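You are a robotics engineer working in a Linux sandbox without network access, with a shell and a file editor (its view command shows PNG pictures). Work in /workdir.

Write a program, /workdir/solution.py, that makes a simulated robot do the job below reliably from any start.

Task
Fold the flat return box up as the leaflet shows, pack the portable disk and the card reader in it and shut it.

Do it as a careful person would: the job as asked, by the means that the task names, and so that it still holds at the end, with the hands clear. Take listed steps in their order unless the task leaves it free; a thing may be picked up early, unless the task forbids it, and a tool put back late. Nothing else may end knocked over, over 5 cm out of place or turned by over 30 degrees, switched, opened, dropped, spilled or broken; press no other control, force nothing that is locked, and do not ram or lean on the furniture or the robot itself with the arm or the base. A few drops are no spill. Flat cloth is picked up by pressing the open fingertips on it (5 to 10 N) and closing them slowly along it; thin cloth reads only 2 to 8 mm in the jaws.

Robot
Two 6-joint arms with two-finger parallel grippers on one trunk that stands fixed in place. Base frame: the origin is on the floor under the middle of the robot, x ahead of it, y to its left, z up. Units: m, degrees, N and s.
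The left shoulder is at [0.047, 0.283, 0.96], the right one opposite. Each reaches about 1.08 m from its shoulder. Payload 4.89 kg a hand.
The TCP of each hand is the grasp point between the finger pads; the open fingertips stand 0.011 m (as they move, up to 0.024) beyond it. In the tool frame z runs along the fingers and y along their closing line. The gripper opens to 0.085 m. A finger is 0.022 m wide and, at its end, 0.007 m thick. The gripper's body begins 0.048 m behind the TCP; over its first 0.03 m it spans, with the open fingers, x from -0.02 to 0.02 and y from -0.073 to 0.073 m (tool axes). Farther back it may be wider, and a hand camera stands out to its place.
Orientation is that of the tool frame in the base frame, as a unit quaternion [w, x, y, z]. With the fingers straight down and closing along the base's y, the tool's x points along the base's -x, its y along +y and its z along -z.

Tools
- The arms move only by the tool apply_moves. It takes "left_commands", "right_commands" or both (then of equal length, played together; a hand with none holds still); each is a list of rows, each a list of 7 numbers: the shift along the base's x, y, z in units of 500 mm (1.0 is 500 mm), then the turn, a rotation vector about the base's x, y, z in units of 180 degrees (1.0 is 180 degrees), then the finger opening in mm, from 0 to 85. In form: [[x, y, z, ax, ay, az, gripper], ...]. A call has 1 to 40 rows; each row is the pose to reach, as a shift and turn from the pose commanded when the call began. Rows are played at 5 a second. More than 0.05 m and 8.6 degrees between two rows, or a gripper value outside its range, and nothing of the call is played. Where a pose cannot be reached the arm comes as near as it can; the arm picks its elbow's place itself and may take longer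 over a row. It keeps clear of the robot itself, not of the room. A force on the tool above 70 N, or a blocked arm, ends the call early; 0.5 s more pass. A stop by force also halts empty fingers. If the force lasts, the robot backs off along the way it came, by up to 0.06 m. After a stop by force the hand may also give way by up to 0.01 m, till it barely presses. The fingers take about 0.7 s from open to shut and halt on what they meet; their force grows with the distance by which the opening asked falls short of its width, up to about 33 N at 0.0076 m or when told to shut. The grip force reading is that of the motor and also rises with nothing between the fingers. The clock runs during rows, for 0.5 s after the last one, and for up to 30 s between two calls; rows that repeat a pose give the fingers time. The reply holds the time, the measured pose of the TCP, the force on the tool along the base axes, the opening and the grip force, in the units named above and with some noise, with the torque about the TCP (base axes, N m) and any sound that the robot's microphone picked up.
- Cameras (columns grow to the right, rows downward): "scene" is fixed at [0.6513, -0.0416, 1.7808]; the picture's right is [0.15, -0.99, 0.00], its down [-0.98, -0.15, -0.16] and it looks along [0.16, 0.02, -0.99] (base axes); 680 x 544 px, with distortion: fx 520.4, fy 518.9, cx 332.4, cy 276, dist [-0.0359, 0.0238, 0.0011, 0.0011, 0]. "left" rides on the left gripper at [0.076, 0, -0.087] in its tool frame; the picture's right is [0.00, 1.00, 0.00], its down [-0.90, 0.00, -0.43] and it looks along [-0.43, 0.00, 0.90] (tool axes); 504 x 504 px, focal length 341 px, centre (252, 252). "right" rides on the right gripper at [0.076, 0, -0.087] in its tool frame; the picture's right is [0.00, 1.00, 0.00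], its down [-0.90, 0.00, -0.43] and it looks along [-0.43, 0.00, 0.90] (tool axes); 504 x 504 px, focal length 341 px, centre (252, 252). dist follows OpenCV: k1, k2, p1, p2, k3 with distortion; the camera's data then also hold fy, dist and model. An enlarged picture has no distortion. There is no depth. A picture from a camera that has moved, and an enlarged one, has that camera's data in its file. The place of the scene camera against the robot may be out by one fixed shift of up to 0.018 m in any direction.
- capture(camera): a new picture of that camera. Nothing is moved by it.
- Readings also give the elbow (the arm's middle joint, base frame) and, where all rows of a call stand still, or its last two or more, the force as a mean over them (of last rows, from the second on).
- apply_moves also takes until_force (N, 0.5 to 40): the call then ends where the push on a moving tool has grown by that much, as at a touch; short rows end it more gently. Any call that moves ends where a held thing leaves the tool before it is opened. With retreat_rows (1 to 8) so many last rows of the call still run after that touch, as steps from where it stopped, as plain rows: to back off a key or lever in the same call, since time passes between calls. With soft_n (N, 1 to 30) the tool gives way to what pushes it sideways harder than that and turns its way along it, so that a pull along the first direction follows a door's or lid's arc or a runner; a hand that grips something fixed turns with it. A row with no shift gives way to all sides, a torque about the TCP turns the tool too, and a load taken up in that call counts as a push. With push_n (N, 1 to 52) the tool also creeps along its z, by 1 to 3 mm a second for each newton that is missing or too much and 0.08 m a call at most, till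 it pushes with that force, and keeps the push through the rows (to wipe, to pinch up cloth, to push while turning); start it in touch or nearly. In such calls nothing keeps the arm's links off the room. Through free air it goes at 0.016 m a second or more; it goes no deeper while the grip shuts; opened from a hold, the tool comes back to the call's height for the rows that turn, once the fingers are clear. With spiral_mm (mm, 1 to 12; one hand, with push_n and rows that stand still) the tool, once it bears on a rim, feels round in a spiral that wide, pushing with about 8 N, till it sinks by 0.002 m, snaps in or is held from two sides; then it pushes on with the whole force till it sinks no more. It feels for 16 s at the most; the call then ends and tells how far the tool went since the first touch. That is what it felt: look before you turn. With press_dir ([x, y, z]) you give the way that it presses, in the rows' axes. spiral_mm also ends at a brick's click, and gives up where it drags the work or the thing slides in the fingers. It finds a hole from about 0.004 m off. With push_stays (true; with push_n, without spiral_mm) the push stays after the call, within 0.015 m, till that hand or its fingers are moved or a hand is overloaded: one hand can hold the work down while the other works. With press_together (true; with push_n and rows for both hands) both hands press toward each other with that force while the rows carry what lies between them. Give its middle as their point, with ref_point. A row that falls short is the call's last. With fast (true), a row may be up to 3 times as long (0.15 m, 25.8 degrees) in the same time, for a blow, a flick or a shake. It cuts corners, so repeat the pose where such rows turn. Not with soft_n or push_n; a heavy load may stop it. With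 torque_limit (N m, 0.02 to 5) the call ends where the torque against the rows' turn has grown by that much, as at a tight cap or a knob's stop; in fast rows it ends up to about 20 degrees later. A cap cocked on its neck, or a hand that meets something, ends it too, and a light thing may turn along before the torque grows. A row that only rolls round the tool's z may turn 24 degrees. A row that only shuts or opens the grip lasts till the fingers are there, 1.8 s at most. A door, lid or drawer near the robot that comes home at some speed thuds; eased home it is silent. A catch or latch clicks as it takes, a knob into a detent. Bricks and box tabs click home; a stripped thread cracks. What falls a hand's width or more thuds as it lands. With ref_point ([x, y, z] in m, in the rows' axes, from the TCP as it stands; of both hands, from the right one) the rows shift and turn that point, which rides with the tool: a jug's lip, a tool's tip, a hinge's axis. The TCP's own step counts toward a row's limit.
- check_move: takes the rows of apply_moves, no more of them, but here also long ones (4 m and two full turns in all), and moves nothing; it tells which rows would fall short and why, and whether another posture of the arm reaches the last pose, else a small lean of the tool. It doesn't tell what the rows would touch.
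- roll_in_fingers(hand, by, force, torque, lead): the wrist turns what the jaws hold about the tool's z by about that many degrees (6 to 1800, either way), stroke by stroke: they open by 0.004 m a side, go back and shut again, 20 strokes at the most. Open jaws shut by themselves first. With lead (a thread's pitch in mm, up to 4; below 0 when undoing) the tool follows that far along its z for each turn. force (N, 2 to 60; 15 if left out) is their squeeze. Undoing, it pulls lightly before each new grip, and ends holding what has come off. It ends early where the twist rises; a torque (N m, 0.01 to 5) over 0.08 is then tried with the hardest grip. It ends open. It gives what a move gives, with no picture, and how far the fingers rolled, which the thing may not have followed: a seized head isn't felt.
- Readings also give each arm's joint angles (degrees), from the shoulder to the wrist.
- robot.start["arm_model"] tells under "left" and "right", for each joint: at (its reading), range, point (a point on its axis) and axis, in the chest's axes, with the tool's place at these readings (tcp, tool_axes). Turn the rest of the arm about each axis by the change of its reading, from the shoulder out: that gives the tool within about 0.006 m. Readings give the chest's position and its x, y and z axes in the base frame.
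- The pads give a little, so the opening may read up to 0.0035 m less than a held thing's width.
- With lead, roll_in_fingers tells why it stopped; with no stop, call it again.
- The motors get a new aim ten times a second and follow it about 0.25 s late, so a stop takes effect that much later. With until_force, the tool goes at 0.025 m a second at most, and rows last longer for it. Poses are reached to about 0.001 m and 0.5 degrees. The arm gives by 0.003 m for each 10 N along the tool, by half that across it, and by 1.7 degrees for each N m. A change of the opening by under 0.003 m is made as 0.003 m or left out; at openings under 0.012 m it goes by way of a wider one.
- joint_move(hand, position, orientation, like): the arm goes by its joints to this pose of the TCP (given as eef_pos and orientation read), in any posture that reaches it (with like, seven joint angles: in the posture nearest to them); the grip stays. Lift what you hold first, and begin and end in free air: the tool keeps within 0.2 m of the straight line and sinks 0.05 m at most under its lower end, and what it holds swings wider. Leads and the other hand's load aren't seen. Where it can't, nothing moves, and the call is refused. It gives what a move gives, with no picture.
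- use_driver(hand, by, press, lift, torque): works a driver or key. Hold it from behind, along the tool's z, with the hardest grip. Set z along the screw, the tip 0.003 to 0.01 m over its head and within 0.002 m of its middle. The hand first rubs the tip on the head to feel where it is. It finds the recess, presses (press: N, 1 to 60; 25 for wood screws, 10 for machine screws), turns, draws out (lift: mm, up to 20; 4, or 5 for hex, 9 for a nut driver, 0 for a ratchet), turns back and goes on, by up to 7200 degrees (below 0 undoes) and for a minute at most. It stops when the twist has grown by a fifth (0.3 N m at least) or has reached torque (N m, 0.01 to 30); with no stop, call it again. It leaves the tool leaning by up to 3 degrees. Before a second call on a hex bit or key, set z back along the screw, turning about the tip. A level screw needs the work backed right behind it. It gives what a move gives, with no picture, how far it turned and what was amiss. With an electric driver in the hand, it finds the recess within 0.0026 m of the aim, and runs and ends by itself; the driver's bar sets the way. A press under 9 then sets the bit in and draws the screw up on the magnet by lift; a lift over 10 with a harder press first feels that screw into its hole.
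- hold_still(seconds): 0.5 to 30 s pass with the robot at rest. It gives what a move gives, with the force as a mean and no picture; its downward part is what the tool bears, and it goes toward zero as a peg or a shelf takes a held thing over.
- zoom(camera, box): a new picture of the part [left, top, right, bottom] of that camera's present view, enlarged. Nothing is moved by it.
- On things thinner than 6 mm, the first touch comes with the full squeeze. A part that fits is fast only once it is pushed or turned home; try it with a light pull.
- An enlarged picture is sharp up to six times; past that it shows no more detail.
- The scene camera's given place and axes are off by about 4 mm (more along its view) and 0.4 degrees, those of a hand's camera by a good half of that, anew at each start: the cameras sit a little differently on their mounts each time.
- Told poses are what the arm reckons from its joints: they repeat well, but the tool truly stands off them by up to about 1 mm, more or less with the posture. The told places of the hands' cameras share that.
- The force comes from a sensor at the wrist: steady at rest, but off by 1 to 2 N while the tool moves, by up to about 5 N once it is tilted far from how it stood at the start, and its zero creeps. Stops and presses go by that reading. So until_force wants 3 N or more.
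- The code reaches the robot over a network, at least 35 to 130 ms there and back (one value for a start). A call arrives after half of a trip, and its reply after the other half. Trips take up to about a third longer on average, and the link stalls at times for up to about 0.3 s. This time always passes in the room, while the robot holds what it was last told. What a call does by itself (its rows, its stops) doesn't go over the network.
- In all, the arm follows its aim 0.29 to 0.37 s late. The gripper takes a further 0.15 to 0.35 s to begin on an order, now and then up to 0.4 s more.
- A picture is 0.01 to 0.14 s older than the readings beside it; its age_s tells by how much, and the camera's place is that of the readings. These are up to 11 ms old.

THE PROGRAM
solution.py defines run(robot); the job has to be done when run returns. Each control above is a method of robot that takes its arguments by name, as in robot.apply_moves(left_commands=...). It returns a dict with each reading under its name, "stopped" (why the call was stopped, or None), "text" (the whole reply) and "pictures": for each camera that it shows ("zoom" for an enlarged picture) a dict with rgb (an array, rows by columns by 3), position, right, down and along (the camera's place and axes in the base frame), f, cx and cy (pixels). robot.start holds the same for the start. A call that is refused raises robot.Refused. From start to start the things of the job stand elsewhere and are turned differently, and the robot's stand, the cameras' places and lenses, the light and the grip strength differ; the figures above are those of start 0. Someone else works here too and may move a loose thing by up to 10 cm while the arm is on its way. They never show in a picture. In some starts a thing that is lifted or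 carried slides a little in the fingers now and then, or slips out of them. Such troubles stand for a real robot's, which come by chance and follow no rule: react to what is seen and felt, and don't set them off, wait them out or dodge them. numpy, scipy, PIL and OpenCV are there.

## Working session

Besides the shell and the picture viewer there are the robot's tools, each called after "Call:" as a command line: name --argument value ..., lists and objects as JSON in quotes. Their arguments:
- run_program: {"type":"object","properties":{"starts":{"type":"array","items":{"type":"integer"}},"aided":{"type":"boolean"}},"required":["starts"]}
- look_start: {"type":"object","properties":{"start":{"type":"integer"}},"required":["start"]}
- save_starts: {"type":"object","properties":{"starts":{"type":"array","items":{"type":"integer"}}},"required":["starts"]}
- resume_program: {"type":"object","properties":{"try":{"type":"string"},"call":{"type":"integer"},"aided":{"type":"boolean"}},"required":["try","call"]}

Start 0 reads:
clock: 0.0
left_eef_pos: [0.638, 0.2314, 1.0443]
left_orientation: [0.0, 0.0, 1.0, 0.0]
left_contact_force: [0.0, 0.0, 0.0]
left_ft_torque: [0.0, 0.0, 0.0]
left_finger_gap: 0.0851
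left_finger_force: 0.2
left_joint angles: [5.3, 15.0, 0.0, 87.4, 102.4, 90.0, 5.3]
left_elbow: [0.1689, 0.4029, 1.37]
right_eef_pos: [0.6966, -0.302, 1.0321]
right_orientation: [0.0, 0.0, 1.0, 0.0]
right_contact_force: [0.0, 0.0, 0.0]
right_ft_torque: [0.0, 0.0, 0.0]
right_finger_gap: 0.0851
right_finger_force: 0.1
right_joint angles: [-1.4, 20.8, 0.0, 81.5, 102.3, 90.0, -1.4]
right_elbow: [0.211, -0.417, 1.3568]
chest position: [0.0001, 0.0001, 0.9602]
chest axes: [[1.0, -0.0004, 0.0], [0.0004, 1.0, 0.0], [0.0, 0.0, 1.0]]
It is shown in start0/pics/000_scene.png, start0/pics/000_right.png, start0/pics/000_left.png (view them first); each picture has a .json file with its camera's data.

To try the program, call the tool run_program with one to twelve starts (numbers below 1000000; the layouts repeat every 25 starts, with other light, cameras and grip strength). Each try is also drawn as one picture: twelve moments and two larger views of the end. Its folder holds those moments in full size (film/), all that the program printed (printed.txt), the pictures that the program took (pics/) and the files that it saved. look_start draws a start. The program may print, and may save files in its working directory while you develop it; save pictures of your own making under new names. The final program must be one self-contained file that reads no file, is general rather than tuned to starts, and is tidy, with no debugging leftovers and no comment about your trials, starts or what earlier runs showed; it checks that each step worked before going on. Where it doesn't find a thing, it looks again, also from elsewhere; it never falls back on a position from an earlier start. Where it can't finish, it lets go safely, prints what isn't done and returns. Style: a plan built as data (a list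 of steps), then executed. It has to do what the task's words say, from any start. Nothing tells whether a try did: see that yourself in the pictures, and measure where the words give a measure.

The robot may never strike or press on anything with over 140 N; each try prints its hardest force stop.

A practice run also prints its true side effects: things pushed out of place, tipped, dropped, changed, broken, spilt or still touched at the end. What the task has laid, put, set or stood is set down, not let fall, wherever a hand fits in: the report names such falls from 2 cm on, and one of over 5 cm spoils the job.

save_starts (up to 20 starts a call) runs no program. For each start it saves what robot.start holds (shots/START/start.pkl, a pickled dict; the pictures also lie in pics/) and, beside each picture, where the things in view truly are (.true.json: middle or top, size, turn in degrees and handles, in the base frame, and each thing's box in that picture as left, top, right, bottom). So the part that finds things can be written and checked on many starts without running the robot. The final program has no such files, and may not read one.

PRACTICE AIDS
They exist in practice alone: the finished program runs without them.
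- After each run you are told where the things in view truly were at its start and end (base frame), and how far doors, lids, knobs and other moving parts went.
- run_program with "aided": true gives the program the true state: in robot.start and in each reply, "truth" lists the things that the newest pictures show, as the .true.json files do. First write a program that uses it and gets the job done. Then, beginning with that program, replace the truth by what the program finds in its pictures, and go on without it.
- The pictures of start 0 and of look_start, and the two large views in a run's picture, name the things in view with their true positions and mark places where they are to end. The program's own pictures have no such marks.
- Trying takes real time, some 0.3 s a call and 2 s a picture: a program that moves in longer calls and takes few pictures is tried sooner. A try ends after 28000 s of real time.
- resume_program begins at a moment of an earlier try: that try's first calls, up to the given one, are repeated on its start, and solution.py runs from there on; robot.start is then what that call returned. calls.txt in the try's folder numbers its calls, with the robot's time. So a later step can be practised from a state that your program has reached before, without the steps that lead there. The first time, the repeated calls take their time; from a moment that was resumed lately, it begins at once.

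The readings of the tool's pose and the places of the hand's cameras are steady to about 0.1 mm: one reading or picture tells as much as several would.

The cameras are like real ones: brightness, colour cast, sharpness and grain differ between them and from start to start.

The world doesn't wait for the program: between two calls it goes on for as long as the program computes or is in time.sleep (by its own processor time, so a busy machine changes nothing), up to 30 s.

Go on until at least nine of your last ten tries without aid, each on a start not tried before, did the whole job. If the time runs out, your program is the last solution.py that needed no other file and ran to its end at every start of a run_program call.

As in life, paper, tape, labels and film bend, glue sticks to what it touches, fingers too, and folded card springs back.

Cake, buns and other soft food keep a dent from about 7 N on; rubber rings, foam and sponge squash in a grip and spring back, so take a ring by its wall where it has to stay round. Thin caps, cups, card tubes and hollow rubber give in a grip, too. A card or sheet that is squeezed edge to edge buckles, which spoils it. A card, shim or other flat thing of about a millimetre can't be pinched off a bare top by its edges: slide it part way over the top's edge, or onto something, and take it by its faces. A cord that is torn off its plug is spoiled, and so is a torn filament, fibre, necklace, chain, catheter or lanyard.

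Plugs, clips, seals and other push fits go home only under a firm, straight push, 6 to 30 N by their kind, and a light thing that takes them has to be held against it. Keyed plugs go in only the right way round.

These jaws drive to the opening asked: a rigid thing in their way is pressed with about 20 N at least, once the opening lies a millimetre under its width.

```bash
cd /workdir; ls -laR . | head -50; cat start0/pics/*.json; nproc; free -g; python3 -c "import cv2, numpy, scipy; print(cv2.__version__, numpy.__version__, scipy.__version__)"
```

```text
.:
total 16
drwxr-xr-x  4 agent agent 4096 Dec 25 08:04 .
drwxr-xr-x 22 root  root  4096 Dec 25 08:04 ..
drwxr-xr-x  2 agent agent 4096 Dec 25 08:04 pics
drwxr-xr-x  3 agent agent 4096 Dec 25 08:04 start0

./pics:
total 8
drwxr-xr-x 2 agent agent 4096 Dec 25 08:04 .
drwxr-xr-x 4 agent agent 4096 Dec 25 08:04 ..

./start0:
total 12
drwxr-xr-x 3 agent agent 4096 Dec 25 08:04 .
drwxr-xr-x 4 agent agent 4096 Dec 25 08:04 ..
drwxr-xr-x 2 agent agent 4096 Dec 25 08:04 pics

./start0/pics:
total 1156
drwxr-xr-x 2 agent agent   4096 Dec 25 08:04 .
drwxr-xr-x 3 agent agent   4096 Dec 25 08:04 ..
-rw-r--r-- 1 agent agent    196 Jan  1  1970 000_left.json
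-rw-r--r-- 1 agent agent 382312 Jan  1  1970 000_left.png
-rw-r--r-- 1 agent agent    197 Jan  1  1970 000_right.json
-rw-r--r-- 1 agent agent 316102 Jan  1  1970 000_right.png
-rw-r--r-- 1 agent agent    277 Jan  1  1970 000_scene.json
-rw-r--r-- 1 agent agent 457660 Jan  1  1970 000_scene.png
{"position": [0.5615, 0.2326, 1.132], "right": [0.0008, 1.0, -0.0003], "down": [0.9029, -0.0006, 0.4299], "along": [0.4299, -0.0006, -0.9029], "f": 341.2, "cx": 252.0, "cy": 252.0, "age_s": 0.041}{"position": [0.6209, -0.302, 1.1185], "right": [0.0007, 1.0, -0.0007], "down": [0.9029, -0.0003, 0.4299], "along": [0.4299, -0.0008, -0.9029], "f": 341.2, "cx": 252.0, "cy": 252.0, "age_s": 0.031}{"position": [0.6513, -0.0416, 1.7808], "right": [0.1475, -0.9891, 0.0], "down": [-0.9768, -0.1456, -0.1571], "along": [0.1554, 0.0232, -0.9876], "f": 520.4, "cx": 332.4, "cy": 276.0, "fy": 518.9, "dist": [-0.0359, 0.0238, 0.0011, 0.0011, 0], "model": "radial", "age_s": 0.045}2
               total        used        free      shared  buff/cache   available
Mem:               3           0           3           0           0           3
Swap:              0           0           0
4.12.0 2.3.5 1.16.1
```

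View /workdir/start0/pics/000_scene.png

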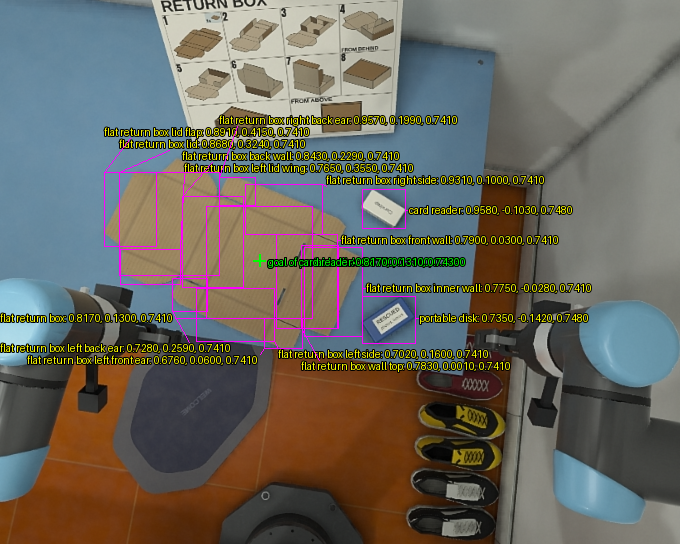

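View /workdir/start0/pics/000_right.png

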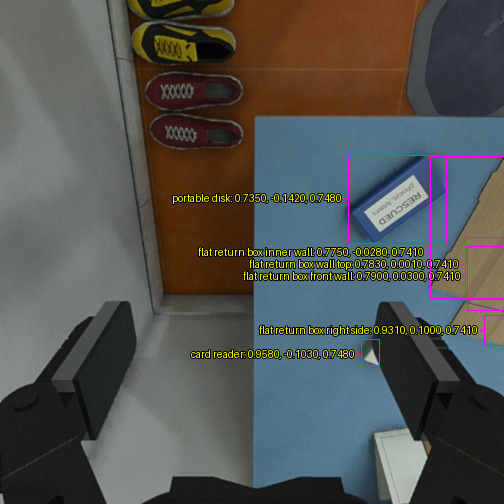

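View /workdir/start0/pics/000_left.png

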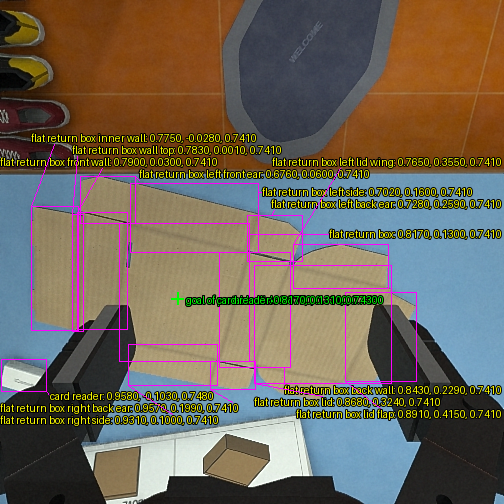

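Call:
save_starts --starts '[0,1,2,3,4,5,6,7,8,9,10,11,12,13,14,15,16,17,18,19]'

```text
shots/0: start.pkl, pics/000_scene.true.json, pics/000_right.true.json, pics/000_left.true.json
shots/1: start.pkl, pics/000_scene.true.json, pics/000_right.true.json, pics/000_left.true.json
shots/2: start.pkl, pics/000_scene.true.json, pics/000_right.true.json, pics/000_left.true.json
shots/3: start.pkl, pics/000_scene.true.json, pics/000_right.true.json, pics/000_left.true.json
shots/4: start.pkl, pics/000_scene.true.json, pics/000_right.true.json, pics/000_left.true.json
shots/5: start.pkl, pics/000_scene.true.json, pics/000_right.true.json, pics/000_left.true.json
shots/6: start.pkl, pics/000_scene.true.json, pics/000_right.true.json, pics/000_left.true.json
shots/7: start.pkl, pics/000_scene.true.json, pics/000_right.true.json, pics/000_left.true.json
shots/8: start.pkl, pics/000_scene.true.json, pics/000_right.true.json, pics/000_left.true.json
shots/9: start.pkl, pics/000_scene.true.json, pics/000_right.true.json, pics/000_left.true.json
shots/10: start.pkl, pics/000_scene.true.json, pics/000_right.true.json, pics/000_left.true.json
shots/11: start.pkl, pics/000_scene.true.json, pics/000_right.true.json, pics/000_left.true.json
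shots/12: start.pkl, pics/000_scene.true.json, pics/000_right.true.json, pics/000_left.true.json
shots/13: start.pkl, pics/000_scene.true.json, pics/000_right.true.json, pics/000_left.true.json
shots/14: start.pkl, pics/000_scene.true.json, pics/000_right.true.json, pics/000_left.true.json
shots/15: start.pkl, pics/000_scene.true.json, pics/000_right.true.json, pics/000_left.true.json
shots/16: start.pkl, pics/000_scene.true.json, pics/000_right.true.json, pics/000_left.true.json
shots/17: start.pkl, pics/000_scene.true.json, pics/000_right.true.json, pics/000_left.true.json
shots/18: start.pkl, pics/000_scene.true.json, pics/000_right.true.json, pics/000_left.true.json
shots/19: start.pkl, pics/000_scene.true.json, pics/000_right.true.json, pics/000_left.true.json
```

Call:
save_starts --starts '[20,21,22,23,24]'

```text
shots/20: start.pkl, pics/000_scene.true.json, pics/000_right.true.json, pics/000_left.true.json
shots/21: start.pkl, pics/000_scene.true.json, pics/000_right.true.json, pics/000_left.true.json
shots/22: start.pkl, pics/000_scene.true.json, pics/000_right.true.json, pics/000_left.true.json
shots/23: start.pkl, pics/000_scene.true.json, pics/000_right.true.json, pics/000_left.true.json
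shots/24: start.pkl, pics/000_scene.true.json, pics/000_right.true.json, pics/000_left.true.json
```

```bash
cd /workdir; ls shots/0 shots/0/pics; cat shots/0/pics/000_scene.true.json; python3 -c "
import pickle
d=pickle.load(open('shots/0/start.pkl','rb'))
for k,v in d.items():
    if k=='pictures':
        for c,p in v.items(): print(c,{a:(b if a!='rgb' else b.shape) for a,b in p.items()})
    else: print(k,repr(v))
"
```

```text
shots/0:
pics
start.pkl

shots/0/pics:
000_left.json
000_left.png
000_left.true.json
000_right.json
000_right.png
000_right.true.json
000_scene.json
000_scene.png
000_scene.true.json
{"time_s": 0.0, "things": [{"name": "flat return box", "centre": [0.817, 0.13, 0.741], "size": [0.183, 0.153, 0.003], "yaw": -15.0, "tilt": 0, "foot_top_z": [0.74, 0.743], "box": [206, 206, 312, 318]}, {"name": "portable disk", "centre": [0.735, -0.142, 0.748], "size": [0.096, 0.052, 0.016], "yaw": -48.0, "tilt": 0, "foot_top_z": [0.74, 0.756], "box": [362, 296, 415, 343]}, {"name": "flat return box inside", "top": [0.817, 0.131, 0.743], "size": [0.156, 0.116], "yaw": -15.0}, {"name": "card reader", "centre": [0.958, -0.103, 0.748], "size": [0.08, 0.044, 0.017], "yaw": 65.0, "tilt": 0, "foot_top_z": [0.74, 0.757], "box": [362, 189, 405, 228]}, {"name": "flat return box left back ear", "centre": [0.728, 0.259, 0.741], "handles": [[0.744, 0.278, 0.741]], "moves": "turns", "axis": [0.97, -0.25, 0.0], "pivot": [0.72, 0.231, 0.741], "now": 0.0, "shut_open": [90.0, 0.0], "box": [172, 278, 207, 311]}, {"name": "flat return box left side", "centre": [0.702, 0.16, 0.741], "moves": "turns", "axis": [0.25, 0.97, 0.0], "pivot": [0.728, 0.153, 0.741], "now": -0.0, "shut_open": [90.0, 0.0], "box": [196, 288, 274, 341]}, {"name": "flat return box left front ear", "centre": [0.676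, 0.06, 0.741], "handles": [[0.681, 0.036, 0.741]], "moves": "turns", "axis": [-0.97, 0.25, 0.0], "pivot": [0.683, 0.089, 0.741], "now": -0.0, "shut_open": [90.0, 0.0], "box": [264, 318, 302, 348]}, {"name": "flat return box left lid wing", "centre": [0.765, 0.355, 0.741], "handles": [[0.752, 0.371, 0.741]], "moves": "turns", "axis": [0.25, 0.97, 0.0], "pivot": [0.784, 0.346, 0.741], "now": 0.0, "shut_open": [90.0, 0.0], "box": [120, 249, 180, 284]}, {"name": "flat return box back wall", "centre": [0.843, 0.229, 0.741], "moves": "turns", "axis": [0.97, -0.25, 0.0], "pivot": [0.836, 0.204, 0.741], "now": -0.0, "shut_open": [90.0, 0.0], "box": [182, 196, 243, 287]}, {"name": "flat return box lid", "centre": [0.868, 0.324, 0.741], "moves": "turns", "axis": [0.97, -0.25, 0.0], "pivot": [0.849, 0.255, 0.741], "now": 0.0, "shut_open": [90.0, 0.0], "box": [119, 172, 219, 275]}, {"name": "flat return box front wall", "centre": [0.79, 0.03, 0.741], "moves": "turns", "axis": [-0.97, 0.25, 0.0], "pivot": [0.797, 0.055, 0.741], "now": -0.0, "shut_open": [90.0, 0.0], "box": [276, 234, 337, 328]}, {"name": "flat return box wall top", "centre": [0.783, 0.001, 0.741], "moves": "turns", "axis": [-0.97, 0.25, 0.0], "pivot": [0.784, 0.004, 0.741], "now": -0.0, "shut_open": [90.0, 0.0], "box": [301, 245, 338, 328]}, {"name": "flat return box inner wall", "centre": [0.775, -0.028, 0.741], "handles": [[0.771, -0.045, 0.741]], "moves": "turns", "axis": [-0.97, 0.25, 0.0], "pivot": [0.782, -0.002, 0.741], "now": -0.0, "shut_open": [90.0, 0.0], "box": [304, 247, 362, 336]}, {"name": "flat return box lid flap", "centre": [0.891, 0.415, 0.741], "handles": [[0.895, 0.429, 0.741]], "moves": "turns", "axis": [0.97, -0.25, 0.0], "pivot": [0.886, 0.393, 0.741], "now": 0.0, "shut_open": [90.0, 0.0], "box":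 [104, 172, 156, 246]}, {"name": "flat return box right back ear", "centre": [0.957, 0.199, 0.741], "handles": [[0.958, 0.222, 0.741]], "moves": "turns", "axis": [0.97, -0.25, 0.0], "pivot": [0.95, 0.17, 0.741], "now": 0.0, "shut_open": [90.0, 0.0], "box": [219, 177, 255, 205]}, {"name": "flat return box right side", "centre": [0.931, 0.1, 0.741], "moves": "turns", "axis": [-0.25, -0.97, 0.0], "pivot": [0.905, 0.106, 0.741], "now": -0.0, "shut_open": [90.0, 0.0], "box": [245, 184, 322, 234]}]}stopped None
text 'clock: 0.0\nleft_eef_pos: [0.638, 0.2314, 1.0443]\nleft_orientation: [0.0, 0.0, 1.0, 0.0]\nleft_contact_force: [0.0, 0.0, 0.0]\nleft_ft_torque: [0.0, 0.0, 0.0]\nleft_finger_gap: 0.0851\nleft_finger_force: 0.2\nleft_joint angles: [5.3, 15.0, 0.0, 87.4, 102.4, 90.0, 5.3]\nleft_elbow: [0.1689, 0.4029, 1.37]\nright_eef_pos: [0.6966, -0.302, 1.0321]\nright_orientation: [0.0, 0.0, 1.0, 0.0]\nright_contact_force: [0.0, 0.0, 0.0]\nright_ft_torque: [0.0, 0.0, 0.0]\nright_finger_gap: 0.0851\nright_finger_force: 0.1\nright_joint angles: [-1.4, 20.8, 0.0, 81.5, 102.3, 90.0, -1.4]\nright_elbow: [0.211, -0.417, 1.3568]\nchest position: [0.0001, 0.0001, 0.9602]\nchest axes: [[1.0, -0.0004, 0.0], [0.0004, 1.0, 0.0], [0.0, 0.0, 1.0]]'
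clock 0.0
left_eef_pos [0.638, 0.2314, 1.0443]
left_orientation [0.0, 0.0, 1.0, 0.0]
left_contact_force [0.0, 0.0, 0.0]
left_ft_torque [0.0, 0.0, 0.0]
left_finger_gap 0.0851
left_finger_force 0.2
left_joint angles [5.3, 15.0, 0.0, 87.4, 102.4, 90.0, 5.3]
left_elbow [0.1689, 0.4029, 1.37]
right_eef_pos [0.6966, -0.302, 1.0321]
right_orientation [0.0, 0.0, 1.0, 0.0]
right_contact_force [0.0, 0.0, 0.0]
right_ft_torque [0.0, 0.0, 0.0]
right_finger_gap 0.0851
right_finger_force 0.1
right_joint angles [-1.4, 20.8, 0.0, 81.5, 102.3, 90.0, -1.4]
right_elbow [0.211, -0.417, 1.3568]
chest position [0.0001, 0.0001, 0.9602]
chest axes [[1.0, -0.0004, 0.0], [0.0004, 1.0, 0.0], [0.0, 0.0, 1.0]]
scene {'position': array([ 0.6513, -0.0416,  1.7808]), 'right': array([ 0.1475, -0.9891,  0.    ]), 'down': array([-0.9768, -0.1456, -0.1571]), 'along': array([ 0.1554,  0.0232, -0.9876]), 'f': 520.4, 'cx': 332.4, 'cy': 276.0, 'fy': 518.9, 'dist': array([-0.0359,  0.0238,  0.0011,  0.0011,  0.    ]), 'model': 'radial', 'age_s': 0.045, 'rgb': (544, 680, 3)}
right {'position': array([ 0.6209, -0.302 ,  1.1185]), 'right': array([ 7.e-04,  1.e+00, -7.e-04]), 'down': array([ 9.029e-01, -3.000e-04,  4.299e-01]), 'along': array([ 4.299e-01, -8.000e-04, -9.029e-01]), 'f': 341.2, 'cx': 252.0, 'cy': 252.0, 'age_s': 0.031, 'rgb': (504, 504, 3)}
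left {'position': array([0.5615, 0.2326, 1.132 ]), 'right': array([ 8.e-04,  1.e+00, -3.e-04]), 'down': array([ 9.029e-01, -6.000e-04,  4.299e-01]), 'along': array([ 4.299e-01, -6.000e-04, -9.029e-01]), 'f': 341.2, 'cx': 252.0, 'cy': 252.0, 'age_s': 0.041, 'rgb': (504, 504, 3)}
arm_model {'left': {'at': [5.31, 15.01, 0.0, 87.37, 102.38, 90.0, 5.32], 'range': [[-170.0, 170.0], [-95.0, 112.0], [0.0, 0.0], [2.0, 164.0], [-66.0, 273.0], [-170.0, 170.0], [-175.0, 175.0]], 'point': [[0.06, 0.42, 0.0], [0.0472, 0.2826, 0.0], [0.0472, 0.2826, 0.0], [0.169, 0.4028, 0.4105], [0.5502, 0.3674, 0.3264], [0.5384, 0.2409, 0.3264], [0.638, 0.2317, 0.2264]], 'axis': [[0.0, 0.0, -1.0], [0.0926, 0.9957, 0.0], [0.0, 0.0, 0.0], [0.0926, 0.9957, 0.0], [-0.0926, -0.9957, 0.0], [0.9957, -0.0926, 0.0], [0.0, 0.0, 1.0]], 'slides': [False, False, False, False, False, False, False], 'tcp': [0.638, 0.2317, 0.0844], 'tool_axes': [[-1.0, -0.0001, 0.0], [-0.0001, 1.0, 0.0], [0.0, 0.0, -1.0]]}, 'right': {'at': [-1.41, 20.76, 0.0, 81.52, 102.28, 90.01, -1.43], 'range': [[-170.0, 170.0], [-95.0, 112.0], [0.0, 0.0], [2.0, 164.0], [-66.0, 273.0], [-170.0, 170.0], [-175.0, 175.0]], 'point': [[0.06, -0.42, 0.0], [0.0634, -0.282, 0.0], [0.0634, -0.282, 0.0], [0.2108, -0.4167, 0.3974], [0.5937, -0.4262, 0.314], [0.5968, -0.2992, 0.314], [0.6968, -0.3017, 0.214]], 'axis': [[0.0, 0.0, 1.0], [0.0247, 0.9997, 0.0], [0.0, 0.0, 0.0], [0.0247, 0.9997, 0.0], [-0.0247, -0.9997, 0.0], [-0.9997, 0.0247, 0.0], [0.0, -0.0002, -1.0]], 'slides': [False, False, False, False, False, False, False], 'tcp': [0.6968, -0.3017, 0.072], 'tool_axes': [[-1.0, -0.0002, 0.0], [-0.0002, 1.0, -0.0002], [0.0, -0.0002, -1.0]]}}
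```

```bash
cd /workdir; mkdir -p v; python3 -c "
from PIL import Image
for k in range(3):
    W=Image.new('RGB',(680*3,544*3))
    for i in range(9):
        s=k*9+i
        if s<25: W.paste(Image.open(f'shots/{s}/pics/000_scene.png'),((i%3)*680,(i//3)*544))
    W.save(f'v/m{k}.png')
"
```

```text
(no output)
```

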